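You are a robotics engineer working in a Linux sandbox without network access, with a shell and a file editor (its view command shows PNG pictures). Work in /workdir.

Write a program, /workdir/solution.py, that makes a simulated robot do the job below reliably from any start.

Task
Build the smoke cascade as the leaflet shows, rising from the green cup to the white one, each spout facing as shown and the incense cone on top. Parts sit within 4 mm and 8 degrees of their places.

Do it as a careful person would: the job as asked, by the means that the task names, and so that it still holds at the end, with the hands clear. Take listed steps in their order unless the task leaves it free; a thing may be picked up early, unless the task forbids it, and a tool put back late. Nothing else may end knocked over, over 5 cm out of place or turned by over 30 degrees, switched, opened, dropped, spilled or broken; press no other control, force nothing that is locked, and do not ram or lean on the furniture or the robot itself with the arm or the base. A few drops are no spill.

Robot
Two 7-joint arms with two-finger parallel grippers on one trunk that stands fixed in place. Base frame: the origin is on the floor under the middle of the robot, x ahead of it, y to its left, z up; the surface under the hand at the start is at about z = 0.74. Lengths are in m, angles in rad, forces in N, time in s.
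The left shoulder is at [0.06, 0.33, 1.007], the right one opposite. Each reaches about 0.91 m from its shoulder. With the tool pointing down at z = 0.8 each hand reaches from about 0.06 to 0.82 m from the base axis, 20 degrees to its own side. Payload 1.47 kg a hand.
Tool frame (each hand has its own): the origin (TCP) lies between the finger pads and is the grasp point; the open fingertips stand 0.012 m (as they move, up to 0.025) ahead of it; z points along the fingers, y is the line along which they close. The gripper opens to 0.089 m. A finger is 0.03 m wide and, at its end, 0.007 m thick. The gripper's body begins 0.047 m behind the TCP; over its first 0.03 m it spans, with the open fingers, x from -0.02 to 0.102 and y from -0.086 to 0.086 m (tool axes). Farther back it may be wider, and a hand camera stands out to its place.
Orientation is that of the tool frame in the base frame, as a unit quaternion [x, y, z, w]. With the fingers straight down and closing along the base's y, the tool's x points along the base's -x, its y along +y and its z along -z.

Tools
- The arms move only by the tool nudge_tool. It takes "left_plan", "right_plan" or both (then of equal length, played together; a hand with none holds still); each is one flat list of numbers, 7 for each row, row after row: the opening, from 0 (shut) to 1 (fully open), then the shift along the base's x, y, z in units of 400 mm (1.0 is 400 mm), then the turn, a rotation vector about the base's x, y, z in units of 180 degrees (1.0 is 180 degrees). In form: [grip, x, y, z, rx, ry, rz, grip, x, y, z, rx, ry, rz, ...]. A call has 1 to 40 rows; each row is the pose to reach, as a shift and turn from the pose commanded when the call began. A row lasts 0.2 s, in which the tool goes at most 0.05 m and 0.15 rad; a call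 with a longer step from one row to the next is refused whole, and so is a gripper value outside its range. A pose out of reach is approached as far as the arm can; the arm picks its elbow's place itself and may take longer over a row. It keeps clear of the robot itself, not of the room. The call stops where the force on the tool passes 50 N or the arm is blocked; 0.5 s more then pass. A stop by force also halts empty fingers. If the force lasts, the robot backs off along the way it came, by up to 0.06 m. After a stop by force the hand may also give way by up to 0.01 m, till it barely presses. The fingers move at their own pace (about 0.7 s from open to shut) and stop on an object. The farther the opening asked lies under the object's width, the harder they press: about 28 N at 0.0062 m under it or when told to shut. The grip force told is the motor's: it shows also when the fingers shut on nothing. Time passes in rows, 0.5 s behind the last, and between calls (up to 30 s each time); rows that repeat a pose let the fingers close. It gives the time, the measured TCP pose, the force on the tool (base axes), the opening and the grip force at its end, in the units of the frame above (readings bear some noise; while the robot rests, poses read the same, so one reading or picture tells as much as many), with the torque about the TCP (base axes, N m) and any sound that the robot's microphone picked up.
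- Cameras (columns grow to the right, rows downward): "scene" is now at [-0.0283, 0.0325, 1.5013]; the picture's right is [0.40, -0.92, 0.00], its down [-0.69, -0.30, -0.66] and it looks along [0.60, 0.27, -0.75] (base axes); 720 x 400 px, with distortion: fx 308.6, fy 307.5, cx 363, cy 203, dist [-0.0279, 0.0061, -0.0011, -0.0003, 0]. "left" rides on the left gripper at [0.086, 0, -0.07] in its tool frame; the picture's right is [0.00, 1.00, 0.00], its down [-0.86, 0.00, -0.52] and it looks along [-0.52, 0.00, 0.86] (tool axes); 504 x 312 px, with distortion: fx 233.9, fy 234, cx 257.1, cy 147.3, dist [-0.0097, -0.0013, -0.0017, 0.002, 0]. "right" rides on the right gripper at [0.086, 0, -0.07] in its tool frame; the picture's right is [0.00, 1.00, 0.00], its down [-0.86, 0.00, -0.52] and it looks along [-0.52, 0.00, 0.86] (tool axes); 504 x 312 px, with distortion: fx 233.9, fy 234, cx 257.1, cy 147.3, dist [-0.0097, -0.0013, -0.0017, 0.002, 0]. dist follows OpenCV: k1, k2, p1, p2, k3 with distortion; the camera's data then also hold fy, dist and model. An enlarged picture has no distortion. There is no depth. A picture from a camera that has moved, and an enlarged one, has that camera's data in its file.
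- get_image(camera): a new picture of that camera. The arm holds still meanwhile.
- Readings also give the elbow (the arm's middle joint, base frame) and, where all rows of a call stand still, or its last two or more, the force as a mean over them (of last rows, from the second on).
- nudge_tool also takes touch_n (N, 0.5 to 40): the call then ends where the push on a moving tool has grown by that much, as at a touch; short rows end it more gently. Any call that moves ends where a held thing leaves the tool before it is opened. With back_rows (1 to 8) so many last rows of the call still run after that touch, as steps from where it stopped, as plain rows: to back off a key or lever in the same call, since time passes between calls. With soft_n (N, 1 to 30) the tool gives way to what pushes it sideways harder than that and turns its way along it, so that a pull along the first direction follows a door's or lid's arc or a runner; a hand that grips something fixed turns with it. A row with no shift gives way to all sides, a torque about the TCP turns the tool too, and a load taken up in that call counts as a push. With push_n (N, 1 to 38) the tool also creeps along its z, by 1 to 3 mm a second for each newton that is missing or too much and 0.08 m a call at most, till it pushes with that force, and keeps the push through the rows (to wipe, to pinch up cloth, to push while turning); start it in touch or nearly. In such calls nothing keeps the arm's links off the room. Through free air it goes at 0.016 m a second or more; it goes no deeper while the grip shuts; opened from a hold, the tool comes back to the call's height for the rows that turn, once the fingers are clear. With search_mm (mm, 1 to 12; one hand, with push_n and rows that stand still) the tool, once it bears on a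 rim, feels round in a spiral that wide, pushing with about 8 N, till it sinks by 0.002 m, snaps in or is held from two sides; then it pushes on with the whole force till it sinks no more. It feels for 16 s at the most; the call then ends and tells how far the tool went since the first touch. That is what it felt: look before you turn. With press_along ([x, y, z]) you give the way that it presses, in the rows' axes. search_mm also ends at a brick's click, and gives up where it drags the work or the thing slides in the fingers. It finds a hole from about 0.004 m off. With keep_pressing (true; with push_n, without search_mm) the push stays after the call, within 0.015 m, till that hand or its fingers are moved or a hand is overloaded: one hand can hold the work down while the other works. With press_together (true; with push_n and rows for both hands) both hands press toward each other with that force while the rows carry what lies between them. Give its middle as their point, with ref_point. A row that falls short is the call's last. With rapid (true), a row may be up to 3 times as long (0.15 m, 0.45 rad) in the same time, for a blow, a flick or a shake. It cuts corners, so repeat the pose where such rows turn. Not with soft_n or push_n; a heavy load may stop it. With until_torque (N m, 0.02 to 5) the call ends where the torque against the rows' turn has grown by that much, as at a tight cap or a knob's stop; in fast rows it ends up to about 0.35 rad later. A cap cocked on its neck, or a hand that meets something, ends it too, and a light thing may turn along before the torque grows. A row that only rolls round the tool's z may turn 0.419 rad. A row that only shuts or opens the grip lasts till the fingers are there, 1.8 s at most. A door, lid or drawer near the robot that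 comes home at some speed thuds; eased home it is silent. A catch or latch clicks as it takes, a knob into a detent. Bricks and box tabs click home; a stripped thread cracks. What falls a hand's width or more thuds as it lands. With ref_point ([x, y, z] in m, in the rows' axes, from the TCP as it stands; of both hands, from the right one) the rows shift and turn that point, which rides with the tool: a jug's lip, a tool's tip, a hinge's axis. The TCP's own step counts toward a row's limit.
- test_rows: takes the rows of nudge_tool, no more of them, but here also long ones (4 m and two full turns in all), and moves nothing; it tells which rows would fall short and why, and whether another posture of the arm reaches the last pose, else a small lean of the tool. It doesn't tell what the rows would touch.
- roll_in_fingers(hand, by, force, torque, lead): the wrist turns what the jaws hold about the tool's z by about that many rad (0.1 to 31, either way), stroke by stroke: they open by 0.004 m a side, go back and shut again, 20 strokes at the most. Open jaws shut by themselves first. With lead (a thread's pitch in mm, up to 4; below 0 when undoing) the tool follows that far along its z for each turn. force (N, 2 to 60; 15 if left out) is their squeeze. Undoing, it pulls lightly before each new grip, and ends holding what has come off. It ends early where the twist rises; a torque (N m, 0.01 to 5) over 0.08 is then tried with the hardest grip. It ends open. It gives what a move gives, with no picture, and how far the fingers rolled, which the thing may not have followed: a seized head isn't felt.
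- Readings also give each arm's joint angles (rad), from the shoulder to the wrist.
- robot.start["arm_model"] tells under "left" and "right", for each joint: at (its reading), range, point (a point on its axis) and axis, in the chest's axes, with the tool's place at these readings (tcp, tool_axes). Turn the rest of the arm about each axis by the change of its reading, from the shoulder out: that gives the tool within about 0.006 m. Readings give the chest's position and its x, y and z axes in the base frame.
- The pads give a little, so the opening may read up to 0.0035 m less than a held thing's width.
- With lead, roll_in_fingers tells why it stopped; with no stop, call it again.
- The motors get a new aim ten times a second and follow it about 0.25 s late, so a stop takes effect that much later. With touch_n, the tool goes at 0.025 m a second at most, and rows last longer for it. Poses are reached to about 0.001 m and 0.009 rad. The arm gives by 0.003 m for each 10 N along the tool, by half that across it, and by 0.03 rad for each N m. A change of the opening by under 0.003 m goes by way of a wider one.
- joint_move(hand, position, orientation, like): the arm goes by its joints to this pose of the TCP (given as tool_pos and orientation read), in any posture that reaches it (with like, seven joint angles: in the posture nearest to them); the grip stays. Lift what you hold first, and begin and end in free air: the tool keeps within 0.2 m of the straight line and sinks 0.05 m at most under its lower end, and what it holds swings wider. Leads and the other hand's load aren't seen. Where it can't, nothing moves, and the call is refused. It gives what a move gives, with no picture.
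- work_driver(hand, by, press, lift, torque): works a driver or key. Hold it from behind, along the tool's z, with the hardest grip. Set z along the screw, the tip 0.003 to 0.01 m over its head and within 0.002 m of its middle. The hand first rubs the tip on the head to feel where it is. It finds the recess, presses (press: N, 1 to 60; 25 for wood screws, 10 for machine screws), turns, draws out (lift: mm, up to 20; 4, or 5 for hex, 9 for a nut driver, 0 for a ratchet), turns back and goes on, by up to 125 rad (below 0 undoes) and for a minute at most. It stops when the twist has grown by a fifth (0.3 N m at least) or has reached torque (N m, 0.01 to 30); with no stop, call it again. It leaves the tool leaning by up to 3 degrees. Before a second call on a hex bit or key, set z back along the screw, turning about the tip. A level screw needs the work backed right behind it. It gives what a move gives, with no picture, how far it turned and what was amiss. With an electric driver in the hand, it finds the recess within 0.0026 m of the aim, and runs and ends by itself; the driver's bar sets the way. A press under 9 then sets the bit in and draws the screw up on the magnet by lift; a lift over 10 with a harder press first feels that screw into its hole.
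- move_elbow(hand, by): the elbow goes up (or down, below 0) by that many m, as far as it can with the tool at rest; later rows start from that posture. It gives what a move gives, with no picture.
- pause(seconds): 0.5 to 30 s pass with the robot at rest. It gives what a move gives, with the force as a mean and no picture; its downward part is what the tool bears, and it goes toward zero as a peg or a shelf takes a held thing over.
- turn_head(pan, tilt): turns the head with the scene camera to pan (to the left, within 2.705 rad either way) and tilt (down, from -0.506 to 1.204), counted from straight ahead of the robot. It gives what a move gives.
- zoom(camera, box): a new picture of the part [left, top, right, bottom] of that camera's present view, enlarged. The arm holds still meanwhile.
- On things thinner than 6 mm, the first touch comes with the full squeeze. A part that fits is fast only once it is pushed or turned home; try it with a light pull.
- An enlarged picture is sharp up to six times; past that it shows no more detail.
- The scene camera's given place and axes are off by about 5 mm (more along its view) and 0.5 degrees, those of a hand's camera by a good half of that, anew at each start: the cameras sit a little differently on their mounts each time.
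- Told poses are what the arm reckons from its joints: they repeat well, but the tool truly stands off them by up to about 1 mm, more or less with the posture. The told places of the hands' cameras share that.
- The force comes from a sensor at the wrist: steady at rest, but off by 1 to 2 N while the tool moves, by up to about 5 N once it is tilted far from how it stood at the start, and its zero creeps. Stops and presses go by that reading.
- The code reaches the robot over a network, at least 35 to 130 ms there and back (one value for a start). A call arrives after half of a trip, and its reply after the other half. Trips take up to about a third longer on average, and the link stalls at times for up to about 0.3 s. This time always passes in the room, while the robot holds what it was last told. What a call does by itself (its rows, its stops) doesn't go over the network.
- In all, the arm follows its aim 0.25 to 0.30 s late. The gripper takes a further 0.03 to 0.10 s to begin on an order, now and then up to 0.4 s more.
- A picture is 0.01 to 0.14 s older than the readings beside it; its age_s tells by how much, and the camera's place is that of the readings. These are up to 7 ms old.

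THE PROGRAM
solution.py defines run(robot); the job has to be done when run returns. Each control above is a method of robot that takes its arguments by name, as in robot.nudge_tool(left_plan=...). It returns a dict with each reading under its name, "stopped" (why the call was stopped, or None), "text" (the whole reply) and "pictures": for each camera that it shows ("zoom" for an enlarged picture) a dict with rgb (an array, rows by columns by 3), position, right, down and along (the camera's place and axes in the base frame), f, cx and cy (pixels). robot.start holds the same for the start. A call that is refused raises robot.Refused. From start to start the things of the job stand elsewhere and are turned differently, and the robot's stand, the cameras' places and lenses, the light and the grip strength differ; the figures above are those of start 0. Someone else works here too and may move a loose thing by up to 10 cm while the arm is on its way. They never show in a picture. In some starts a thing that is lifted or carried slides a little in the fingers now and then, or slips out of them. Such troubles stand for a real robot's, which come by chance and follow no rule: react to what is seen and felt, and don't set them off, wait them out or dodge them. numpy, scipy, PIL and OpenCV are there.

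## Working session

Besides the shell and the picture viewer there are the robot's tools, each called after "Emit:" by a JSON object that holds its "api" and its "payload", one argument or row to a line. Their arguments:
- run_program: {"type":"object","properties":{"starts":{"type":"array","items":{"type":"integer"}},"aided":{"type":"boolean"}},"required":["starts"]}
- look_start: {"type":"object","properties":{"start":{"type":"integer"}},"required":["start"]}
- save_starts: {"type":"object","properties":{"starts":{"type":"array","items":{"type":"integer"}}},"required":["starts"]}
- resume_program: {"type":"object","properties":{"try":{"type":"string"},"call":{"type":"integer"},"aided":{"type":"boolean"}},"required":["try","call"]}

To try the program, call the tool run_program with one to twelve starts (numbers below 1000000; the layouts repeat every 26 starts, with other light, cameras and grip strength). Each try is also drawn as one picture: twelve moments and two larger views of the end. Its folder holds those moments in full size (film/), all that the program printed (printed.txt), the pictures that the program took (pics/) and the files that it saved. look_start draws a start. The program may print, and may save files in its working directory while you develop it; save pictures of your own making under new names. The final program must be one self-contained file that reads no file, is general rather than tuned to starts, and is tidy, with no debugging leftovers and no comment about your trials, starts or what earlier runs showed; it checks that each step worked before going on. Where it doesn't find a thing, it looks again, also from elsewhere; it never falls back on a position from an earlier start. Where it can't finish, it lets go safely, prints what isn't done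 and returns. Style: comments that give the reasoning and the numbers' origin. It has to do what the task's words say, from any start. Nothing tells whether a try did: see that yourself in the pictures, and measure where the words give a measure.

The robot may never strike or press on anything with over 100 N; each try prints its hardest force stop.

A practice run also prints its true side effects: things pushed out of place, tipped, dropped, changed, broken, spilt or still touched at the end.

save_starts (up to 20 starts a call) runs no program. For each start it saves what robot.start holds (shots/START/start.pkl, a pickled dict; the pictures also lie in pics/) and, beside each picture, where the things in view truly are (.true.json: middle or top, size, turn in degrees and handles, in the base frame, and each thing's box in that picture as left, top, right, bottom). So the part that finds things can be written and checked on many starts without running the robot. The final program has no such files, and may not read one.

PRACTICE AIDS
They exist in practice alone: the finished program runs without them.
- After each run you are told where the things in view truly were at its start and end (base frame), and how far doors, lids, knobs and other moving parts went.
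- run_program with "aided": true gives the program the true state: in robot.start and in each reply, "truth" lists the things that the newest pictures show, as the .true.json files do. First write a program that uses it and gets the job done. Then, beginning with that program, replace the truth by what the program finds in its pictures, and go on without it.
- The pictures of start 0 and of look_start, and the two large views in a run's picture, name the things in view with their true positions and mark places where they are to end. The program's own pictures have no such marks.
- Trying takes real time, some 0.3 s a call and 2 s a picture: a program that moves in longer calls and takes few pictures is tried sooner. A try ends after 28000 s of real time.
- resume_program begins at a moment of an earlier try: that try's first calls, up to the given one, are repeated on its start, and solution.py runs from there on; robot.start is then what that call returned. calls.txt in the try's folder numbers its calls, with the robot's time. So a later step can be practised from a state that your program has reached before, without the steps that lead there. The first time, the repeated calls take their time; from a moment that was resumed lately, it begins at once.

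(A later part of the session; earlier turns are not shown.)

```bash
cd /workdir/dev; tail -c +29400 src/e_bench.py; sed -n 1,400p src/f_job.py
```

```text
 0.08
        floor = TABLE + BASIN_FLOOR * MM * in_basin
        rests = -6 * MM < part.bottom(T) - floor < (8 if alone else 3) * MM
        return part.laid(T, floor) if rests else T

    # ------------------------------------------------------------ searching the table

    def candidates(self, view, thing, poses, cells):
        """Those poses, shifted by one of cells, where the picture's edges suit the thing,
        best first."""
        cells = cells[view.shows(cells + UP * (TABLE + 0.015))]
        # Within a tile the thing is seen from nearly the same side, so one outline will do.
        tiles = np.round(cells[:, :2] / (0.4 * (view.eye[2] - TABLE))) @ [1, 1000]
        best, which = np.zeros(len(cells)), np.zeros(len(cells), int)
        for tile in (tiles == k for k in np.unique(tiles)):
            middle = cells[tile].mean(0)
            scores = search(view, thing.mesh, [shifted(T, middle) for T in poses],
                            cells[tile] - middle, thing.step, count=100)
            best[tile], which[tile] = scores.max(0), scores.argmax(0)
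        same = min(0.5 * thing.radius, ROUGH if thing in self.parts else np.inf)
        while len(best) and best.max() > 0.25:
            k = best.argmax()
            yield shifted(poses[which[k]], cells[k])
            best[norm(cells - cells[k]) < same] = 0

    def find(self, views, thing, centre, reach, fallen=False):
        """Searches the table in these pictures for a thing, by its edges and its colour."""
        cells = level_grid(reach, thing.step) + [*centre[:2], 0]
        cells = cells[(norm((cells - centre)[:, :2]) < reach) & self.on_table(cells)]
        poses = [upright(0, 0, TABLE, yaw) for yaw in thing.yaws]
        if thing in self.parts and not fallen:      # it stands free, unlike its likeness in print
            cells = cells[self.clearance(cells, [thing]) > thing.width / 2]
        if fallen:                      # it may also lie on the holder, across the basin, in a cup
            views, poses = [self.unexplained(view, thing) for view in views], list(thing.lies())
            raised = cells[self.clearance(cells, [self.leaflet, *self.parts]) < 0.01]
            bowls = [cup.middle() - UP * TABLE for cup in self.known([thing]) if cup in self.cups]
            cells = np.vstack([cells, raised + UP * self.holder.height] + [
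                cells[norm((cells - bowl)[:, :2]) < ROUGH] + UP * bowl[2] for bowl in bowls])
        elif thing is self.leaflet:     # it faces the robot
            poses = [T for T in poses if T[:2, 0] @ unit(centre[:2]) > 0.6]
        elif thing.pose is not None:    # pushed aside, it isn't turned half round
            poses = [T @ spin for T in poses for spin in thing.spins()]
            poses = [T for T in poses if T[:, 0] @ thing.pose[:, 0] > 0.2]
        # With all the ways to lie there are more likely places, and stray edges match better.
        most, tries, beyond_doubt = (100, 4, 0.72) if fallen else (15, 15, 0.6)
        found = [(0, None, None)]
        for view in views:
            places = itertools.islice(self.candidates(view, thing, poses, cells), most)
            likely = (T for T in places if self.coloured(view, thing, T, fallen)
                      and in_sight(view.eye, thing.top(T)[None], self.blockers(view, thing, T))[0])
            for T in itertools.islice(likely, tries):
                if fallen:
                    T, score = self.lying([view], thing, T, thing.bottom(T), 0)
                else:
                    turn = thing.period / len(thing.yaws)
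                    T, score, share = self.settle(view, thing, T, 0.015, turn)
                    score *= min(share / 0.7, 1)
                found.append((score, T, view))
                if score > beyond_doubt:
                    break
        score, T, view = max(found, key=first)
        if score > GOOD:
            self.set(thing, self.faced(view, thing, T, otherwise=T), ROUGH)
        return score > GOOD


# ---------------------------------------------------------------- the job

CLEAR = 0.015       # the gap kept on the way, beyond each thing's doubt
ABOVE = 0.04        # the height kept on the way: more than that of a loose part, known or not
HOVER = 0.045       # the height over a grasp from which a part is looked at

# Patches (ahead, left, half depth, half width) that cover the table round the basin. The head's
# camera enlarges each about four times, which shows the cone some 20 pixels wide.
TILES = [(x, y, 0.16, 0.28) for x in (-0.13, 0.15) for y in (-0.25, 0.25)]

# The part is at pose start, the tool takes it at start @ hold with the fingers width apart, and
# place is where on the table it is put down again (None if it goes to its goal).
Plan = collections.namedtuple("Plan", "cost arm start hold width place")
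NO_PLAN = Plan(np.inf, *[None] * 5)


class Builder:
    def __init__(self, robot):
        self.robot, self.bench = robot, Bench()
        self.troubles = Trouble, robot.Refused
        self.arms = [Arm(robot, side) for side in ("left", "right")]
        self.arm = None             # the arm at work; the other one rests
        self.spots = []             # places that are known to be on the table
        self.hemmed_in = None       # a part that has to be got out before the building goes on
        self.shaken = False         # whether a mishap may have upset the cascade
        self.towed = False          # whether the holder has been drawn aside

    def load(self):
        return self.arm and self.arm.load

    # ------------------------------------------------------------ getting about

    def route(self, arm, start, end):
        """The poses by way of which the arm and its load get to the end, clear of all things."""
        cloud = self.bench.cloud()

        def fits(T, room):
            return arm.posture(T)[0] > 0.005 and (arm.room(T, cloud) > room).all()

        def free(A, B, room):
            return all(fits(T, room) for T in arm.line(A, B, 0.012, 0.12)[::-1])

        def exits(E):
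            """Open places next to one end of the way, and the cost of the detour. On the way
            out the hand comes no nearer to things than it is; straight up it may skim by."""
            inward = unit((arm.shoulder - E[:3, 3]) * [1, 1, 0])
            aside = np.cross(UP, inward)
            sides = 0 * UP, 0.06 * inward, 0.14 * inward, 0.07 * aside, -0.07 * aside
            near, low = np.minimum(arm.room(E, cloud) - MM, (CLEAR, ABOVE))
            for up, side in itertools.product((0, 0.025, 0.05, 0.08, 0.12, 0.17, 0.23), sides):
                T, room = shifted(E, UP * up + side), (near if side.any() else min(near, 0), low)
                if fits(T, (CLEAR, ABOVE)) and free(E, T, room):
                    yield T, up + 1.5 * norm(side)

        if apart(start, end)[0] < 0.03 and free(start, end, (3 * MM, 3 * MM)):
            return []
        # A load's box may cut into a neighbour; then it leaves as the hand came, straight up.
        ways_out = list(exits(start)) or [(shifted(start, UP * 0.1), 0)]
        pairs = itertools.product(ways_out, exits(end))
        for (A, _), (B, _) in sorted(pairs, key=lambda pair: pair[0][1] + pair[1][1]):
            if free(A, B, (CLEAR, ABOVE)):
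                return [A, B]
        out = min(ways_out, key=second)[0]
        if start is arm.aim and not fits(start, (CLEAR, ABOVE)):    # more ways lead on from there
            return [out] + self.route(arm, out, end)
        arm.failed.append((end, 10))
        raise Trouble(f"no way is free for the {arm.side} arm")

    def go(self, arm, end):
        for T in self.route(arm, arm.aim, end) + [end]:
            if (apart(T, arm.aim) > (0.5 * MM, 0.3 * DEG)).any():
                arm.move(T)

    def park(self):
        if self.arm:
            self.go(self.arm, self.arm.rest)
            self.arm = None

    def use(self, arm, afresh=False):
        """Makes this the arm at work. One whose first joint nears its stop starts afresh."""
        if afresh or self.arm is not arm or abs(arm.reading("joint angles")[0]) > 2.2:
            if self.load():         # it is only drawn in and lifted, so as to stay over the table
                out = (arm.aim[:3, 3] - arm.shoulder) * [1, 1, 0]
                point = arm.shoulder + unit(out) * min(norm(out), 0.5) + UP * 0.06
                self.go(arm, tool_at(point, yaw_of(arm.aim @ DOWN)))
            else:
                self.park()
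            self.arm = arm
            arm.ready()

    def travel(self, arm, T):
        self.use(arm)
        self.go(arm, T)

    # ------------------------------------------------------------ looking

    def scene_views(self, centre, patches):
        """Pictures from the head of patches of the table, given as in TILES."""
        self.park()
        camera, bearing = self.robot.start["pictures"]["scene"], np.arctan2(centre[1], centre[0])
        # The head is 0.76 m above the table.
        self.robot.turn_head(pan=float(bearing), tilt=float(np.arctan2(0.76, norm(centre[:2]))))
        T = camera_pose(self.robot.get_image(camera="scene")["pictures"]["scene"])
        views = []
        for x, y, dx, dy in patches:
            corners = grid((x - dx, x + dx), (y - dy, y + dy), (0, ABOVE))
            box = box_round(camera, T, apply(upright(*centre[:2], TABLE, bearing), corners))
            picture = self.robot.zoom(camera="scene", box=box)["pictures"]["zoom"]
            views.append(View(picture, camera_pose(picture)))
        return views

    def hand_views(self, point, radius, ignore=(), face=UP):
        """Pictures of what lies within radius of a point, as many as are asked for, each from
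        a side at least 30 degrees from the others and at most 70 from the direction face.
        Near and easily reached views come first, those with a much tilted hand last."""
        options, taken, tilts = [], [], (0, 0.3, -0.3, 0.6, -0.6)
        arms, yaws = [self.arm] if self.load() else self.arms, np.arange(16) * np.pi / 8
        for arm, yaw, tilt, far in itertools.product(arms, yaws, tilts, (0, 0.08, 0.16)):
            # The point is put above the picture's middle, since the fingers show below it, and
            # farther off than a held stem reaches.
            T, sight = tool_at((0, 0, 0), yaw, tilt), np.array([0, -0.15, 1])
            T = shifted(T, point - apply(T @ MOUNT, sight * (0.17 + radius + far)))
            if arm.reaches(T, spare=0.025) and not arm.failures_near(T):
                effort = apart(T, arm.aim)[0] + 0.1 * arm.roll_to(T) + 0.3 * (arm is not self.arm)
                options.append((effort + 6 * abs(tilt) ** 3 + 4 * far, arm, T))
        for _, arm, T in sorted(options, key=first):
            eye = apply(T, MOUNT[:3, 3])
            side = unit(eye - point)
            if (side @ face > 0.35 and all(side @ other < 0.85 for other in taken)
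                    and (arm.room(T, self.bench.cloud()) > (CLEAR + 0.005, ABOVE + 0.02)).all()
                    and not blocked(eye, point, self.bench.cloud(ignore))):
                taken.append(side)
                self.travel(arm, T)
                yield arm.look(ball(point, radius))

    def inspect(self, thing):
        """A close look at a standing thing, from a second side if need be; False if it isn't
        seen. Rough neighbours that show in the picture are brought up to date too."""
        bench = self.bench
        point, radius, face = thing.middle(), thing.radius + 0.025 + thing.doubt, UP
        if thing is bench.leaflet:  # it is too big for a picture, so its nearer corner is taken
            corners, radius = apply(thing.pose, [(0.02, 0.14, 0.04), (0.02, -0.14, 0.04)]), 0.16
            point = min(corners, key=lambda p: min(norm(p - arm.shoulder) for arm in self.arms))
            face = thing.pose[:3, :3] @ BOARD_FACE      # seen edge-on, it is just a line
        need = GOOD if thing.on or thing in (bench.basin, bench.leaflet) else SURE
        for view in itertools.islice(self.hand_views(point, radius, bench.family(thing), face), 2):
            if bench.track(view, thing, need):
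                for other in bench.known([thing]):
                    whole = view.shows(apply(other.pose, other.corners)).all()
                    if whole and other.is_rough() and not other.on:
                        bench.track(view, other, SURE)
                return True
        return False

    def examine(self, part):
        """Close looks from two sides at a part that may lie any way, and on anything."""
        bench, views, seen_at_goal = self.bench, [], 0
        for view in itertools.islice(self.hand_views(part.middle(), part.radius + 0.03, [part]), 2):
            views.append(view)
            for base in bench.known(bench.parts + [bench.leaflet]):
                if norm((part.middle() - base.middle())[:2]) < 0.12:
                    bench.track(view, base, SURE)
            seen_at_goal += part.support.base() is bench.basin and bench.sits(view, part)
        if seen_at_goal == 2:
            bench.set(part, part.goal(), MM)
        return seen_at_goal == 2 or (len(views) == 2 and bench.pin_down(views, part))

    def look_closely(self, thing):
        return self.inspect(thing) if stands(thing.pose) else self.examine(thing)

    def sight(self, thing, point, patch, reach):
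        """Looks for a big thing with the head: at a point, then to either side of it."""
        centres = (apply(upright(0, 0, 0, turn), point) for turn in (0, 0.5, -0.5))
        return any(self.bench.find(self.scene_views(centre, [patch]), thing, centre, reach)
                   for centre in centres)

    def search_for(self, thing, fallen):
        """Looks round the place where a thing last was, then over the whole table with the head,
        then with a hand, patch by patch. What seems to be it is checked from close by."""
        bench = self.bench
        centre = np.r_[bench.basin.middle()[:2], TABLE]
        last = centre if thing.last is None else np.r_[thing.last[:2], TABLE]
        thing.on, thing.doubt = None, ROUGH

        def found(views, spot, reach):
            return (bench.find(views, thing, spot, reach, fallen)
                    and (self.examine(thing) if fallen else self.inspect(thing)))

        def found_near(spot, sides):
            views = self.hand_views(spot, 0.13 + thing.radius / 2, bench.things)
            return any(found([view], spot, 0.2) for view in itertools.islice(views, sides))

        # A thing is pushed aside by 0.1 m at most, and a fallen one seldom bounces farther.
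        if found_near(last, 3):
            return
        if not self.load() and found(self.scene_views(centre, TILES), centre, 0.6):
            return
        spots = level_grid(0.6, 0.2) + centre
        spots = spots[bench.on_table(spots) & (norm(spots - centre) < 0.55)]
        if not any(found_near(spot, 1) for spot in sorted(spots, key=lambda p: norm(p - last))):
            raise Trouble(f"the {thing.name} is not to be seen")

    def relocate(self, thing):
        """For a thing that may not be where it was thought to be."""
        if thing.on:                # its carrier may have been moved
            self.relocate(thing.base())
        elif thing in self.bench.parts and thing.origin is not None:
            known = thing.pose
            for seat in thing.seats_near(thing.last, 0.03):
                thing.pose = seat
                if self.examine(thing):
                    return
            thing.pose = known
        if thing.pose is None or not self.look_closely(thing):
            self.search_for(thing, fallen=thing in self.bench.parts)

    def audit(self):
        """Looks at the cascade from two sides, and closely at a part that doesn't show there;
        one that has left it is to be fitted anew. Dark stems in the dark basin show badly from
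        afar, but a stem is either vouched for by its cup or looked at when that is fitted."""
        bench, self.shaken = self.bench, False
        cascade = bench.family(bench.basin)
        top = max(thing.top()[2] for thing in cascade)
        views = self.hand_views(np.r_[bench.basin.middle()[:2], (top + TABLE) / 2], 0.12, cascade)
        views = list(itertools.islice((v for v in views if bench.track(v, bench.basin)), 2))
        if not views:
            raise Trouble("the cascade is not to be seen")
        for part in bench.fitted():
            if part.base() is not bench.basin or not (
                    part.is_stem or bench.in_place(views, part) or self.inspect(part)):
                print(f"The {part.name} is no longer seen in its place.")
                part.on, part.doubt = None, ROUGH

    def stand_by(self, arm):
        """Measures the mount of an arm's camera, and takes the arm to its rest."""
        calibrated = arm.calibrate()
        arm.rise(max(0, arm.rest[2, 3] - arm.aim[2, 3]))
        arm.move(arm.rest)
        if not (calibrated or arm.calibrate()):     # there the fingers have another background
            print(f"The {arm.side} camera's mount could not be measured; its told place is used.")

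    def survey(self):
        """Finds all things from the head, and those that the hands must keep clear of closely."""
        self.park()
        bench = self.bench = Bench()
        # The head starts out turned to the work, and that lies within the arms' reach.
        ahead = apply(upright(0, 0, TABLE, self.robot.start["head pan, tilt"][0]), (0.6, 0, 0))
        if not self.sight(bench.basin, ahead, (0.1, 0, 0.35, 0.45), 0.4):
            raise Trouble("the basin is not to be seen")
        centre, holder = bench.basin.middle(), bench.holder
        if not self.sight(bench.leaflet, centre, (0.15, 0, 0.35, 0.4), 0.5):
            print("The leaflet's stand is not to be seen, so it can't be kept clear of.")
        tiles = self.scene_views(centre, TILES)
        stems_known = bench.find(tiles, holder, centre, 0.55)
        if stems_known:
            stems = apply(holder.pose, holder.skin) + UP * 0.05
            stems_known = bench.sort_stems(max(tiles, key=lambda view: view.shows(stems).sum()))
        for part in bench.parts:
            if not part.is_stem:
                bench.find(tiles, part, centre, 0.6)
        self.spots = [thing.middle() for thing in bench.known([bench.leaflet])]
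        self.relocate(bench.basin)
        if bench.leaflet.is_rough():
            self.inspect(bench.leaflet)
        if holder.is_rough() or not stems_known:
            self.relocate(holder)
        if not stems_known:
            views = self.hand_views(holder.middle() + UP * 0.04, 0.13, bench.family(holder))
            if not any(bench.sort_stems(view) for view in itertools.islice(views, 3)):
                print("The stems are hard to tell apart; each is looked at again when it is taken.")
        for part in bench.parts:
            if part.pose is None:   # only the stems are tall enough to hide a part from the head
                part.last = holder.middle()
                with contextlib.suppress(Trouble):      # it is sought again when its turn comes
                    self.search_for(part, fallen=False)

    # ------------------------------------------------------------ choosing a hold

    def rate(self, arm, T, width, rise, watched, cloud):
        """The cost of having the tool at T, and rise above it; infinite where that can't be.
        It grows with a stretched arm, a wrist near its stop or far to turn, less than 3 mm of
        room, a hidden view of the watched point, and what has failed before."""
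        if not (arm.reaches(T) and arm.reaches(shifted(T, UP * rise))):
            return np.inf
        room = np.inf
        for up in (0, rise / 2, rise):
            near, height = hand_gap(shifted(T, UP * up), width, width + 2 * PLAY, cloud)
            room = min(room, near)
            if room < 0 or height < MM:
                return np.inf
        reach, roll = arm.posture(T)
        hidden = blocked(apply(T, MOUNT[:3, 3]) + UP * rise, watched, cloud)
        return (3 * max(0, 1 - reach / 0.05) + 6 * max(0, abs(roll) - 2.1) ** 2
                + 0.1 * arm.roll_to(T) + 5 * max(0, 1 - room / (3 * MM))
                + 4 * hidden + arm.failures_near(T))

    def best_spin(self, arm, part, place, hold, cloud, at_goal):
        """Of the part's equivalent poses at a place, the best for this hold: (cost, pose)."""
        rise = part.entry + 0.02 if at_goal else HOVER
        watched = apply(place, UP * (part.entry + 2 * MM)) if at_goal else part.top(place)
        poses = (place @ spin for spin in part.spins())
        return min(((self.rate(arm, T @ hold, part.width, rise, watched, cloud), T) for T in poses),
                   key=first)

    def plan_move(self, part, source, target, to_goal):
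        """The best plan that takes a standing part from source to target."""
        cloud, best = self.bench.cloud([part]), NO_PLAN
        # No piece of the hand stands out by more than 0.25 m.
        clouds = [cloud[norm((cloud[:, :3] - T[:3, 3])[:, :2]) < 0.25] for T in (source, target)]
        for (cost, hold), arm in itertools.product(part.holds, self.arms):
            cost += 0.5 * (arm is not self.arm)
            if cost < best.cost:
                here, start = self.best_spin(arm, part, source, hold, clouds[0], False)
                cost += here
            if cost < best.cost:
                there, end = self.best_spin(arm, part, target, hold, clouds[1], to_goal)
                plan = Plan(cost + there, arm, start, hold, part.width, None if to_goal else end)
                best = min(best, plan, key=first)
        return best

    def free_spots(self, part):
        """Places on the table with room for a part and a finger, first those that suit both
        arms, last those within a tilted hand's 0.15 m of a part that is hemmed in. The table is
        convex, so all between two known spots is on it."""
        def rank(spot):
            crowds = self.hemmed_in and norm(spot - self.hemmed_in.middle()[:2]) < 0.15
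            return bool(crowds) + max(norm(spot - arm.shoulder[:2]) for arm in self.arms)

        cloud, room = self.bench.cloud([part])[::5, :2], max(part.radius, 0.03) + 0.025
        spots = {tuple(np.round((a + (b - a) * t)[:2] / 0.04) * 0.04)
                 for a in self.spots for b in self.spots for t in (0, 0.25, 0.5)}
        return sorted((p for p in map(np.array, spots) if norm(cloud - p).min() > room), key=rank)

    def plan(self, part):
        """For a standing part. Where no good hold serves all the way, it gets a stopover on
        the table from which another one does; the second grasp costs 4."""
        best = self.plan_move(part, part.pose, part.goal(), True)
        if best.cost > 8:
            for spot, yaw in itertools.product(self.free_spots(part)[:4], part.yaws):
                stopover = upright(*spot, TABLE, yaw)
                rest = 4 + self.plan_move(part, stopover, part.goal(), True).cost
                if rest < best.cost:
                    plan = self.plan_move(part, part.pose, stopover, False)
                    best = min(best, plan._replace(cost=plan.cost + rest), key=first)
        return best

    def best_place(self, arm, part, hold, width, T, spots, cloud):
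        """Where on the table to put a part that leans as at pose T: (cost, pose). One that
        will still lie is next taken from its top's side, so a tilted hand should fit there."""
        best = np.inf, None
        for (rank, spot), turn in itertools.product(enumerate(spots), np.arange(12) * np.pi / 6):
            place = upright(0, 0, 0, turn) @ T
            place = part.laid(shifted(place, np.r_[spot, 0] - part.middle(place)))
            cost, top = 0.1 * rank, apply(place, UP * part.height)
            if cost < best[0]:
                cost += self.rate(arm, place @ hold, width, HOVER, part.top(place), cloud)
            if cost < best[0] and lean_of(place) > 1:
                onward = tool_at(top + UP * 0.025, np.arctan2(*place[1::-1, 2]), -SLANT)
                rates = [self.rate(taker, onward, width, HOVER, top, cloud) for taker in self.arms]
                cost += min(*rates, 20)
            if cost < best[0]:
                best = cost, place
        return best

    def plan_turn(self, part, gone=()):
        """For a part that has fallen or is in the way: a hold, and a free place to put it down
        standing, or nearer to that. The things in gone are taken to be out of the way."""
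        cloud, spots, best = self.bench.cloud([part, *gone]), self.free_spots(part)[:12], NO_PLAN
        # In a tight place, what is right next to the part rules out most of the holds quickly.
        near = cloud[norm(cloud[:, :3] - part.middle()) < part.radius + 0.02]
        turns = [(cost, start, hold, width, end) for cost, start, hold, width, end in part.turns()
                 if gap(start @ hold, hull(width, width + 2 * PLAY), near)[0] > 0]
        turns.sort(key=first)
        for (cost, start, hold, width, end), arm in itertools.product(turns, self.arms):
            if cost < best.cost:
                cost += self.rate(arm, start @ hold, width, HOVER, part.middle(), cloud)
            if cost < best.cost:
                there, place = self.best_place(arm, part, hold, width, end, spots, cloud)
                best = min(best, Plan(cost + there, arm, start, hold, width, place), key=first)
        return best

    def plan_drag(self, part, gone=()):
        """For a fallen part that is too near to something for a finger to get between: the arm,
        its tool's pose with the fingertips on the part, and the shift that makes most room.
        Round the touched place the gap has to widen all the way, and by 5 mm at least."""
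        if stands(part.pose):
            return None
        cloud, skin = self.bench.cloud([part, *gone]), apply(part.pose, part.skin)
        walls = cKDTree(cloud[cloud[:, 2] > skin[:, 2].min() + 3 * MM, :3])
        ridge = skin[skin[:, 2] > skin[:, 2].max() - 1.5 * MM]
        along = ridge @ part.pose[:3, 2]
        tops = [ridge[abs(along - at) <= reach].mean(0) for at, reach in (
            (along.mean(), np.inf), (along.min(), 0.01), (along.max(), 0.01))]  # middle and ends
        # Tilt (degrees) and offset (mm); tilted fingers touch with their lower corners.
        touches = [(0, offset) for offset in (0, 6, -6, 11, -11)]
        touches += [(tilt, -12 * np.sign(tilt)) for tilt in (15, -15, 30, -30)]
        # A finger needs 0.018 m with its backing and play.
        shifts = np.vstack([circle(0.03, 0, 16), circle(0.018, 0, 16)])
```

```bash
cd /workdir/dev; sed -n 401,830p src/f_job.py
```

```text
        least, best, way = np.inf, None, np.linspace(0, 1, 7)
        for top, shift in itertools.product(tops, shifts):
            piece = skin[norm(skin - top) < 0.025]
            gaps = np.array([walls.query(piece + shift * t)[0].min() for t in way])
            if (gaps < (gaps[0] + 5 * MM) * way).any():
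                continue
            yaws = np.arctan2(shift[1], shift[0]) + np.arange(4) * np.pi / 2
            for (tilt, offset), arm, yaw in itertools.product(touches, self.arms, yaws):
                T = pinch(top, yaw, tilt * DEG, SHUT, offset * MM, 0)
                cost = abs(tilt) / 10 + abs(offset) / 6 - 300 * gaps[-1]
                for t in way[::3]:
                    if cost < least:
                        cost += self.rate(arm, shifted(T, shift * t), SHUT, HOVER, top, cloud)
                if cost < least:
                    least, best = cost, (arm, T, shift)
        return best

    def plan_tow(self, part, least):
        """For a stem that can't be taken for under least where the holder stands: another stem,
        the plan to take that, and the shift along the holder that helps most. It is 3 of the
        5 cm that a thing may end out of place, so it is made only once."""
        bench, holder, best = self.bench, self.bench.holder, None
        others = [stem for stem in bench.stems if stem.on is holder and stem is not part]
        if part.on is not holder or self.towed or not others:
            return None
        plans = [(stem, self.plan_move(stem, stem.pose, stem.pose, False)) for stem in others]
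        stem, plan = min(plans, key=lambda pair: pair[1].cost)
        if plan is NO_PLAN:
            return None
        here = holder.pose
        for shift in np.outer((0.03, -0.03), here[:3, 0]):
            bench.set(holder, shifted(here, shift), holder.doubt)
            room = bench.clearance(apply(holder.pose, holder.skin), bench.family(holder)).min()
            end, cloud = shifted(plan.start @ plan.hold, shift), bench.cloud([stem])
            cost = self.rate(plan.arm, end, plan.width, HOVER, stem.top(), cloud)
            cost += self.plan(part).cost
            if room > 5 * MM and cost < least:
                least, best = cost, (stem, plan, shift)
        bench.set(holder, here, holder.doubt)
        return best

    # ------------------------------------------------------------ handling

    def tow(self, stem, plan, shift):
        """Draws the holder along the table by one of its stems."""
        arm, holder = plan.arm, self.bench.holder
        if self.grasp(stem, plan):
            self.towed = True
            self.bench.set(holder, shifted(holder.pose, shift), ROUGH)
            arm.move(shifted(arm.aim, shift), step=5 * MM)
            self.release(arm, arm.held())
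            stem.on, stem.doubt = holder, ROUGH

    def drag(self, part, arm, T, shift):
        """Draws a part into the open, if the fingertips meet it within 5 mm of its height."""
        arm.open_to(SHUT)
        self.travel(arm, shifted(T, UP * 0.02))
        if abs(arm.lower(0.03, force=3) - 0.01) > 5 * MM:
            arm.failed.append((T, 10))
            raise Trouble(f"the {part.name} is not felt where it was seen")
        arm.rise(-1.5 * MM)         # this presses with 3 to 5 N, so that it follows the fingers
        arm.move(shifted(arm.aim, shift), step=5 * MM)
        self.bench.set(part, shifted(part.pose, shift), ROUGH)
        arm.failed.append((T, 2))   # if this hasn't helped, another way is preferred
        arm.rise(HOVER)

    def last_look(self, arm, part, start):
        """Whether the part under the hand is as the plan has it, to 6 mm and 0.15 rad."""
        bench, part.pose = self.bench, start
        if stands(start):
            view = arm.look(ball(part.top() - UP * 0.012, 0.045))
            seen = bench.track(view, part)
            if seen:
                part.pose = bench.faced(view, part, part.pose, otherwise=part.pose)
        else:       # two pictures have placed it better than this slanting one could
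            view = arm.look(ball(part.top(), part.radius + 0.02))
            seen = bench.settle(view, part, start, 4 * MM, 0.05)[1] > 0.3
        if not seen:
            part.doubt = ROUGH
        return (seen and norm(part.top() - part.top(start)) < 6 * MM
                and apart(start, part.pose)[1] < 0.15)

    def grasp(self, part, plan):
        """Takes hold of a part; False if a last look shows that it needs a new plan."""
        _, arm, start, hold, width, _ = plan
        if abs(arm.opening - width - 2 * PLAY) > MM:
            arm.open_to(width + 2 * PLAY)
        self.travel(arm, shifted(start @ hold, UP * HOVER))
        if not self.last_look(arm, part, start):
            if part.is_rough():     # next time, a hold with another view is preferred
                arm.failed.append((start @ hold, 1))
            return False
        # How far the hand may stop short, how far under the part's width the fingers are sent,
        # and how far over it they may stop.
        if stands(start):
            short, under, over = 1.5 * MM, SQUEEZE, 2.5 * MM
        else:       # the fingertips go down to the table, and the part may settle between them
            short, under, over = 4 * MM, 20 * MM, 6 * MM
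        tool = part.pose @ hold
        arm.move(shifted(tool, UP * 0.025))
        left = arm.lower(0.025, force=4)    # twice what the force reading is off by in motion
        if left > short:
            arm.failed.append((tool, 10))
            raise Trouble(f"the hand met something on its way down to the {part.name}")
        arm.open_to(max(width - under, 0))
        if not arm.squeezes() or arm.width() > width + over:
            shut = arm.width()
            arm.failed.append((tool, 10))
            arm.open_to(width + 2 * PLAY)
            raise Trouble(f"the fingers shut to {shut / MM:.1f} mm and missed the {part.name}")
        arm.load, arm.grip = part, inv(shifted(tool, UP * left)) @ part.pose
        part.origin = part.pose if stands(start) else None
        part.pose = part.on = None
        return True

    def check_grip(self, arm, view, margin):
        """Measures how the part lies between the pads. They leave it free to slide in their
        own plane and to turn about the closing line. A big change is believed only if it
        matches better by margin, for one edge of a stem's dark end can pass for the other."""
        part, expected = arm.load, arm.held()
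        if not arm.squeezes():
            raise Trouble(f"the {part.name} has slipped out of the fingers")
        shots, is_cup = [(view, part.mesh, view.hand[:-1])], part in self.bench.cups
        # At the middle of the contact: y along the closing line, z downward in the pads' plane.
        frame = arm.aim @ pose((0, 0, fingertip(part.width) - 7 * MM))
        _, closing, along, point = frame[:3].T
        frame = turned(frame, swing(along, np.cross(closing, np.cross(closing, UP))), point)

        # One picture can hardly tell a part that sits lower from one that sits farther away.
        # It is gravity that makes parts slide, so the fit is much freer down than across.
        def slid(T, up=1.8 * MM, down=6 * MM, turn=0.04, step=0.6 * MM):
            shifts = grid((-step, 0, step), [0], np.arange(-up, down + step / 2, step))
            shifts = shifts @ frame[:3, :3].T
            turns = np.linspace(-turn, turn, 2 * int(turn * part.height / step / 2 + 1) + 1)
            T = best_of(shots, [turned(T, closing * a, point) for a in turns], shifts, step)
            if is_cup:      # a slanting pad may miss a scallop, and the cup turns
                poses = [T @ upright(0, 0, 0, a * turn) for a in np.linspace(-0.8, 0.8, 9)]
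                T = best_of(shots, poses, shifts, step)
            return T

        starts = expected, slid(expected), slid(slid(expected, 0.015, 0.015, 0.2, 1.5 * MM))
        spin = 3 if is_cup else 0.5 if part.is_stem else 0
        slack = np.array([0.06 * MM, 0.1 * MM, 2 * MM, 0.1 * DEG, 2 * DEG, spin * DEG])
        fits = [fit(shots, start, frame, slack, expected) for start in starts]
        scores = np.array([match(view, part.mesh, T, view.hand[:-1])[0] for T in fits])
        if max(scores) < GOOD:
            raise Trouble(f"the {part.name} is not to be seen between the fingers")
        T = fits[np.argmax(scores - margin * np.array([0, 0.25, 1]))]
        arm.grip, view.hand[-1] = inv(arm.aim) @ T, (part.mesh, T)

    def approach(self, arm):
        """Brings the load over its place, a little aside where it would hide what it is to
        enter; returns the turn about the part's axis that was chosen."""
        part, cloud = arm.load, self.bench.cloud()
        cost, T = self.best_spin(arm, part, part.goal(), inv(arm.grip), cloud, True)
        tool, options = T @ inv(arm.grip), []
        mouth = apply(part.goal(), circle(5, part.entry / MM, 4) * MM)
        back = unit(tool[:3, 0] * [-1, -1, 0])
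        for up, aside in itertools.product((12, 20, 30, 45, 60), (0, 12, 25, 40)):      # mm
            over = shifted(tool, UP * (part.entry + up * MM) + back * aside * MM)
            if arm.reaches(over) and (not aside or arm.room(over, cloud)[0] > 4 * MM):
                seen = in_sight(apply(over, MOUNT[:3, 3]), mouth, [(part.mesh, over @ arm.grip)])
                options.append((up + aside + 30 * (~seen).sum(), over))
        if cost == np.inf or not options:
            raise Trouble(f"the {part.name} can't be put in place as it is held")
        self.travel(arm, min(options, key=first)[1])
        return inv(part.goal()) @ T

    def aim_at_place(self, arm):
        """Looks at the load and at what it is to enter in one picture, so that the camera's own
        error drops out; after a change of over 5 mm or 3 degrees it lines up and looks anew.
        Returns the pose that the load is to have, or None if the cascade has come apart."""
        part, looked_round = arm.load, False
        for _ in range(6):
            spin = self.approach(arm)
            mouth, before = apply(part.goal(), UP * part.entry), arm.held()
            view = arm.look(np.vstack([ball(mouth, 0.032), apply(before, part.corners * 1.2)]))
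            self.check_grip(arm, view, margin=0.2)
            if not (self.bench.track(view, part.support) or looked_round):
                self.relocate(part.support)
                looked_round = True
                if self.next_part() is not part:
                    return None
            elif (norm(apply(part.goal(), UP * part.entry) - mouth) < 5 * MM
                  and apart(before, arm.held())[1] < 0.06):
                return part.goal() @ spin
        raise Trouble(f"the {part.name} can't be lined up with its place")

    def insert(self, arm):
        """Fits the load to its support and lets go. It is home when it meets resistance at the
        right height; after any other end the hand backs off and looks again."""
        part, taken = arm.load, arm.grip
        # Heights are known to 2.5 mm, and a part that is three quarters in can't miss.
        short = max(2.5 * MM, part.entry / 4)
        # A picture is least sure along its line of sight, so further tries feel along that,
        # in steps that the 1.8 mm wide bevel of a hole's mouth bridges.
        for offset in (0, 0, 2, -2, 3.5, -3.5):
            place = self.aim_at_place(arm)
            if place is None:
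                return
            home = shifted(place @ inv(arm.grip), unit(arm.aim[:3, 0] * [1, 1, 0]) * offset * MM)
            for up in (0.008, 0.002):
                arm.move(shifted(home, UP * (part.entry + up)), step=0.015)
            zero = arm.force()
            if -2.5 * MM < arm.ease(home[2, 3], zero) < short and self.seated(arm, short):
                self.release(arm, place)
                self.check_place(arm, part)
                return
            if arm.ease(max(home[2, 3] + part.entry, arm.measured()[2, 3]) + 0.003, zero) > MM:
                self.release(arm, arm.held())
                raise Trouble(f"the {part.name} sticks")
            arm.grip = taken        # lest a wrong fit of the grip be handed on
        raise Trouble(f"the {part.name} does not go home")

    def seated(self, arm, short):
        """Whether the load, still held, stands straight and at most short too high, which a
        picture tells to 1.5 mm. A part that gives way between the pads lets the hand sink too."""
        part, grip = arm.load, arm.grip
        arm.rise(arm.measured()[2, 3] - arm.aim[2, 3])      # this takes the push off
        view = arm.look(apply(arm.held(), part.corners * 1.3))
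        view.hand.insert(0, (part.support.mesh, part.support.pose))
        self.check_grip(arm, view, margin=0.25)             # less of the part shows now
        off, arm.grip = inv(part.goal()) @ arm.held(), grip
        return lean_of(off) < 8 * DEG and abs(off[2, 3]) < short + 1.5 * MM

    def check_place(self, arm, part):
        """A part counts as fitted once a picture shows it in its place, out of the hand."""
        bench, view = self.bench, arm.look(ball(part.top() - UP * 0.012, 0.045))
        bench.track(view, bench.basin if part in bench.cups else part.support)
        part.pose = part.goal()
        if not (bench.sits(view, part) or (bench.track(view, part) and part.at_goal())):
            raise Trouble(f"the {part.name} is not seen in its place")
        part.pose, part.on = part.goal(), part.support

    def release(self, arm, T):
        """Lets go of the load, which is at pose T, and goes straight up."""
        part, arm.load = arm.load, None
        self.bench.set(part, T, MM)
        arm.open_to(arm.width() + 2 * PLAY)
        arm.rise(HOVER, step=0.012)

    def set_down(self, arm, place):
        """Puts the load on the table by touch, since it may have slid in the fingers."""
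        part = arm.load
        self.travel(arm, shifted(place @ inv(arm.grip), UP * 0.02))
        arm.lower(0.03, force=3)
        if lean_of(place) < (part.rights + 5) * DEG:
            place = upright(*place[:2, 3], TABLE, yaw_of(place))
        self.release(arm, place)
        part.doubt = ROUGH          # a look will show how it has come to rest

    def put_away(self, arm):
        """Puts the load down on a free spot, standing if it hangs about upright."""
        part, T = arm.load, arm.held()
        if lean_of(T) < 25 * DEG:
            T = upright(0, 0, 0, yaw_of(T))
        spots, cloud = self.free_spots(part), self.bench.cloud()
        _, place = self.best_place(arm, part, inv(arm.grip), arm.width(), T, spots, cloud)
        if place is None:
            raise Trouble(f"there is no room to put the {part.name} down")
        self.set_down(arm, place)

    # ------------------------------------------------------------ step by step

    def next_part(self):
        missing = (part for part in self.bench.parts if part.on is not part.support)
        return self.hemmed_in or next(missing, None)

    def carry_out(self, part, plan):
        if self.grasp(part, plan):
            plan.arm.rise(0.028, step=0.008)    # slowly, out of a hole that is 20 mm deep at most
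            if part is self.hemmed_in:
                self.hemmed_in = None
            if plan.place is not None:
                self.set_down(plan.arm, plan.place)

    def fetch(self, part):
        """Takes a part up for fitting, or else stands it up, or else makes room round it."""
        for other in self.bench.known([part]):
            # The open fingers and their linkage reach 0.09 m to either side.
            if other.is_rough() and other.distance(part.middle()) < 0.09:
                self.look_closely(other.base())
        plan = NO_PLAN
        if stands(part.pose) and not self.hemmed_in:
            plan = self.plan(part)
            tow = plan.cost > 10 and self.plan_tow(part, plan.cost)     # as bad as a failed hold
            if tow:
                self.tow(*tow)
                return
        if plan is NO_PLAN:
            plan = self.plan_turn(part)
        if plan is NO_PLAN:
            self.make_room(part)
        else:
            self.carry_out(part, plan)

    def in_the_way(self, part):
        """As few parts as will do whose removal lets a part be taken or dragged; none if that
        doesn't help. The fitted ones are the first to be spared, then the farthest."""
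        def frees(gone):
            return self.plan_drag(part, gone) or self.plan_turn(part, gone) is not NO_PLAN

        others = [other for other in self.bench.known([part]) if other in self.bench.parts]
        others.sort(key=lambda other: (other.on is other.support, other.distance(part.middle())))
        needed = others if frees(others) else []
        for spared in needed[::-1]:
            rest = [other for other in needed if other is not spared]
            if frees(rest):
                needed = rest
        return needed

    def make_room(self, part):
        """Drags a part out of a tight place, or else clears away what is in the way."""
        self.hemmed_in, drag = part, self.plan_drag(part)
        if drag:
            self.drag(part, *drag)
        else:
            self.clear_away(self.in_the_way(part))
            part.doubt = ROUGH      # more of it shows now

    def clear_away(self, parts):
        """Puts the first of these parts that has a free hold elsewhere, unless it first needs a
        close look. The cascade is undone from its top."""
        fitted = self.bench.fitted()
        for part in (fitted[-1] if part in fitted else part for part in parts):
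            if part.is_rough():
                self.relocate(part)
                return
            plan = self.plan_turn(part)
            if plan is not NO_PLAN:
                self.carry_out(part, plan)
                return
        raise Trouble(f"no room can be made to get at the {self.next_part().name}")

    def advance(self, part):
        """Does the next thing for a part, by where it is now."""
        parts, fitted = self.bench.parts, self.bench.fitted()
        if self.load() is part and lean_of(self.arm.held()) < 25 * DEG:
            self.insert(self.arm)
        elif self.load():
            self.put_away(self.arm)
        elif part.pose is None or part.is_rough():
            self.relocate(part)
        elif part.at_goal():
            part.pose, part.on, self.hemmed_in = part.goal(), part.support, None
        elif self.shaken and fitted and stands(part.pose):
            self.audit()
        elif fitted and parts.index(fitted[-1]) > parts.index(part):    # keep the leaflet's order
            self.clear_away(fitted[-1:])
        else:
            self.fetch(part)

    def recover(self, part, again):
        """After a step that failed. A part that is still held gets one more try, with the
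        arm in a fresh posture, and after that a new hold."""
        arm = self.arm
        if not self.load():
            part.doubt = ROUGH
        elif not arm.squeezes():
            arm.load = None
        else:
            self.use(arm, afresh=True)
            if again:
                self.put_away(arm)

    def build(self):
        """A part takes two or three steps, so 150 of them, and eight failures with one part,
        leave ample room for mishaps."""
        failures, failed = collections.Counter(), False
        for _ in range(150):
            part = self.next_part()
            try:
                if failed:
                    failed = False
                    self.recover(part, again=failures[part] > 1)
                self.advance(part)
            except self.troubles as trouble:
                failures[part] += 1
                failed = self.shaken = True
                if failures[part] == 8:
                    raise
                print(f"Trying again: {trouble}.")
            if self.next_part() is None:
                self.persist(self.audit)
            if self.next_part() is None:
                return
        raise Trouble("it takes too many steps")

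    def persist(self, step, *args):
        """Gives a step three tries; the arms keep away from poses where they have failed."""
        for _ in range(2):
            try:
                return step(*args)
            except self.troubles as trouble:
                print(f"Trying again: {trouble}.")
        return step(*args)

    def wind_up(self):
        """Leaves the hands empty and clear of the work."""
        arm = self.arm
        if self.load() and arm.squeezes():
            with contextlib.suppress(*self.troubles):
                self.put_away(arm)
        if self.load() and arm.squeezes():      # then it goes onto whatever is under it
            for _ in range(4):
                if arm.lower(0.1, force=3) > 3 * MM:
                    break
            self.release(arm, arm.held())
        self.park()


def run(robot):
    builder = Builder(robot)
    try:
        for arm in builder.arms:
            builder.persist(builder.stand_by, arm)
        builder.persist(builder.survey)
        builder.build()
    except Exception as error:      # whatever it is, the hands are still to be emptied
        print(f"Stopped: {error}.")
    try:
        builder.persist(builder.wind_up)
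    except builder.troubles as trouble:
        print(f"The arm is not parked: {trouble}.")
    missing = [part.name for part in builder.bench.parts if part.on is not part.support]
    print(f"Not fitted: {', '.join(missing)}." if missing else "The smoke cascade is built.")
```

```bash
cd /workdir/dev; cat mk.sh; cat x12.py; cat ed.py; cat d.sh; ls ../runs | tail -10; sed -n 625,680p ../runs/058*157*/calls.txt | cut -c1-200
```

```text
#!/bin/bash
cd /workdir/dev
if [ "$1" = final ]; then cat src/[a-y]_*.py > ../solution.py; else cat src/[a-y]_*.py z_dev.py $1 > ../solution.py; fi
python3 -m py_compile ../solution.py && wc -l ../solution.py
# resume from a logged state: RES maps the call number to a run
def _resume(robot,run,call):
    st=pickle.load(open(f'/workdir/runs/{run}/log.pkl','rb'))['states']; st=st[max(k for k in st if k<=call)]
    robot.start={**st['arms'][0]['reply'],**robot.start,'pictures':st['cams'],'head pan, tilt':[0,0]}
    b=Builder(robot); N={t.name:t for t in b.bench.things}
    for n,(P,d,on,last) in st['things'].items(): N[n].pose,N[n].doubt,N[n].on,N[n].last=P,d,on and N[on],last
    b.spots=st['spots']
    for a,s in zip(b.arms,st['arms']):
        a.__dict__.update(s); a.load=s['load'] and N[s['load']]
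        if st['arm']==a.side: b.arm=a
    return b
CASES=[('053_start134',181,281.8,'short stem'),('053_start137',460,832.4,'incense cone'),('053_start138',487,936.1,'incense cone'),('053_start137',366,556,'incense cone')]
def _run(robot):
    run,call,_,name=min(CASES,key=lambda c:abs(c[2]-robot.start['time']))
    b=_resume(robot,run,call); p=[t for t in b.bench.parts if t.name==name][0]; p.doubt=ROUGH; b.shaken=True
    if 'cone' in name: b.hemmed_in=p
    try: b.build()
    except Trouble as e: print('Stopped',e)
    b.wind_up(); print([p.name for p in b.bench.parts if p.on is not p.support])
def sub(f,a,b):
    f='/workdir/dev/'+f; s=open(f).read(); assert s.count(a)==1,(f,a,s.count(a)); open(f,'w').write(s.replace(a,b))
def between(f,a,b,new):
    f='/workdir/dev/'+f; s=open(f).read(); i=s.index(a); j=s.index(b,i) if b else len(s); open(f,'w').write(s[:i]+new+s[j:])
#!/bin/bash
# d.sh RUN [from to]
f=$(ls -d /workdir/runs/$1* | awk '{print length, $0}' | sort -n | head -1 | cut -d" " -f2)/dev.txt
awk -v a=${2:-0} -v b=${3:-9999} '$1>=a && $1<=b' $f | sed 's/  */ /g; s/\[ /[/g; s/ \]/]/g; s/truetilt/tt/; s/foot(tool)//; s/True/T/' | cut -c1-170
057_start149
057_start150
057_start151
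058_start152
058_start153
058_start154
058_start155
058_start156
058_start157
058_start158
625 1577.4 s zoom
626 1590.5 s nudge_tool
627 1592.5 s nudge_tool
628 1593.7 s nudge_tool
629 1593.7 s zoom
630 1594.8 s nudge_tool
631 1597.3 s nudge_tool
632 1598.5 s nudge_tool
633 1600.1 s nudge_tool
634 1603.0 s nudge_tool
635 1605.2 s nudge_tool
636 1606.4 s nudge_tool
637 1608.9 s nudge_tool
638 1610.3 s nudge_tool
639 1611.9 s nudge_tool
640 1613.7 s nudge_tool
641 1615.1 s nudge_tool
642 1615.1 s zoom
643 1619.2 s nudge_tool
644 1619.2 s zoom
645 1626.8 s nudge_tool
646 1632.1 s nudge_tool
647 1634.0 s joint_move
648 1637.3 s nudge_tool
649 1637.3 s zoom
650 1638.4 s nudge_tool
651 1640.8 s nudge_tool
652 1642.0 s nudge_tool
653 1643.6 s nudge_tool
654 1645.5 s nudge_tool
655 1649.0 s nudge_tool
656 1650.5 s pause
657 1651.8 s nudge_tool
658 1653.4 s pause
659 1654.7 s nudge_tool
660 1656.2 s pause
661 1658.3 s nudge_tool
662 1659.3 s nudge_tool
663 1661.7 s nudge_tool
664 1662.9 s nudge_tool
665 1664.6 s nudge_tool
666 1665.9 s nudge_tool
667 1667.4 s pause
668 1668.7 s nudge_tool
669 1670.2 s pause
670 1671.5 s nudge_tool
671 1673.0 s pause
```

```bash
cd /workdir/dev; tail -60 ../runs/058*157*/printed.txt | cut -c1-220; cat q37.py
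```

```text
[113s] Trying again: the green cup has slipped out of the fingers.
[664s] Trying again: the longest stem is not to be seen.
[939s] Trying again: the longest stem is not to be seen.
[1146s] Trying again: the longest stem is not to be seen.
[1445s] Trying again: the longest stem is not to be seen.
[1650s] Trying again: the right arm: it fell short.
[1653s] Trying again: the right arm: it fell short.
[1656s] Stopped: the right arm: it fell short.
[1667s] Trying again: the right arm: it fell short.
[1670s] Trying again: the right arm: it fell short.
[1673s] The arm is not parked: the right arm: it fell short.
[1673s] Not fitted: longest stem, white cup, collar, incense cone.
from lib import *
for f in sorted(glob.glob('/workdir/runs/*/log.pkl')):
    n=int(f.split('/')[-2][:3])
    if n<36: continue
    L=pickle.load(open(f,'rb')); out=[]
    for s in('left','right'):
        J=np.array([r[s+'_joint angles'] for _,_,r in L['calls'] if s+'_joint angles' in r])[20:]
        if len(J) and (J[:,5].min()<-0.3 or abs(J[:,6]).max()>2.95): out.append(f"{s} J6min {J[:,5].min():.2f} n{(J[:,5]<-0.3).sum()} J7max {abs(J[:,6]).max():.2f} J1max {abs(J[:,0]).max():.2f}")
    if out: print(f.split('/')[-2],*out)
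L=load('058_start157')
for i,(n,kw,r) in enumerate(L['calls']):
    if i>618 and 'right_joint angles' in r and n!='zoom': T=toolT(r,'right'); print(i,n,np.array(r['right_joint angles']),T[:3,3],T[:3,2])
```

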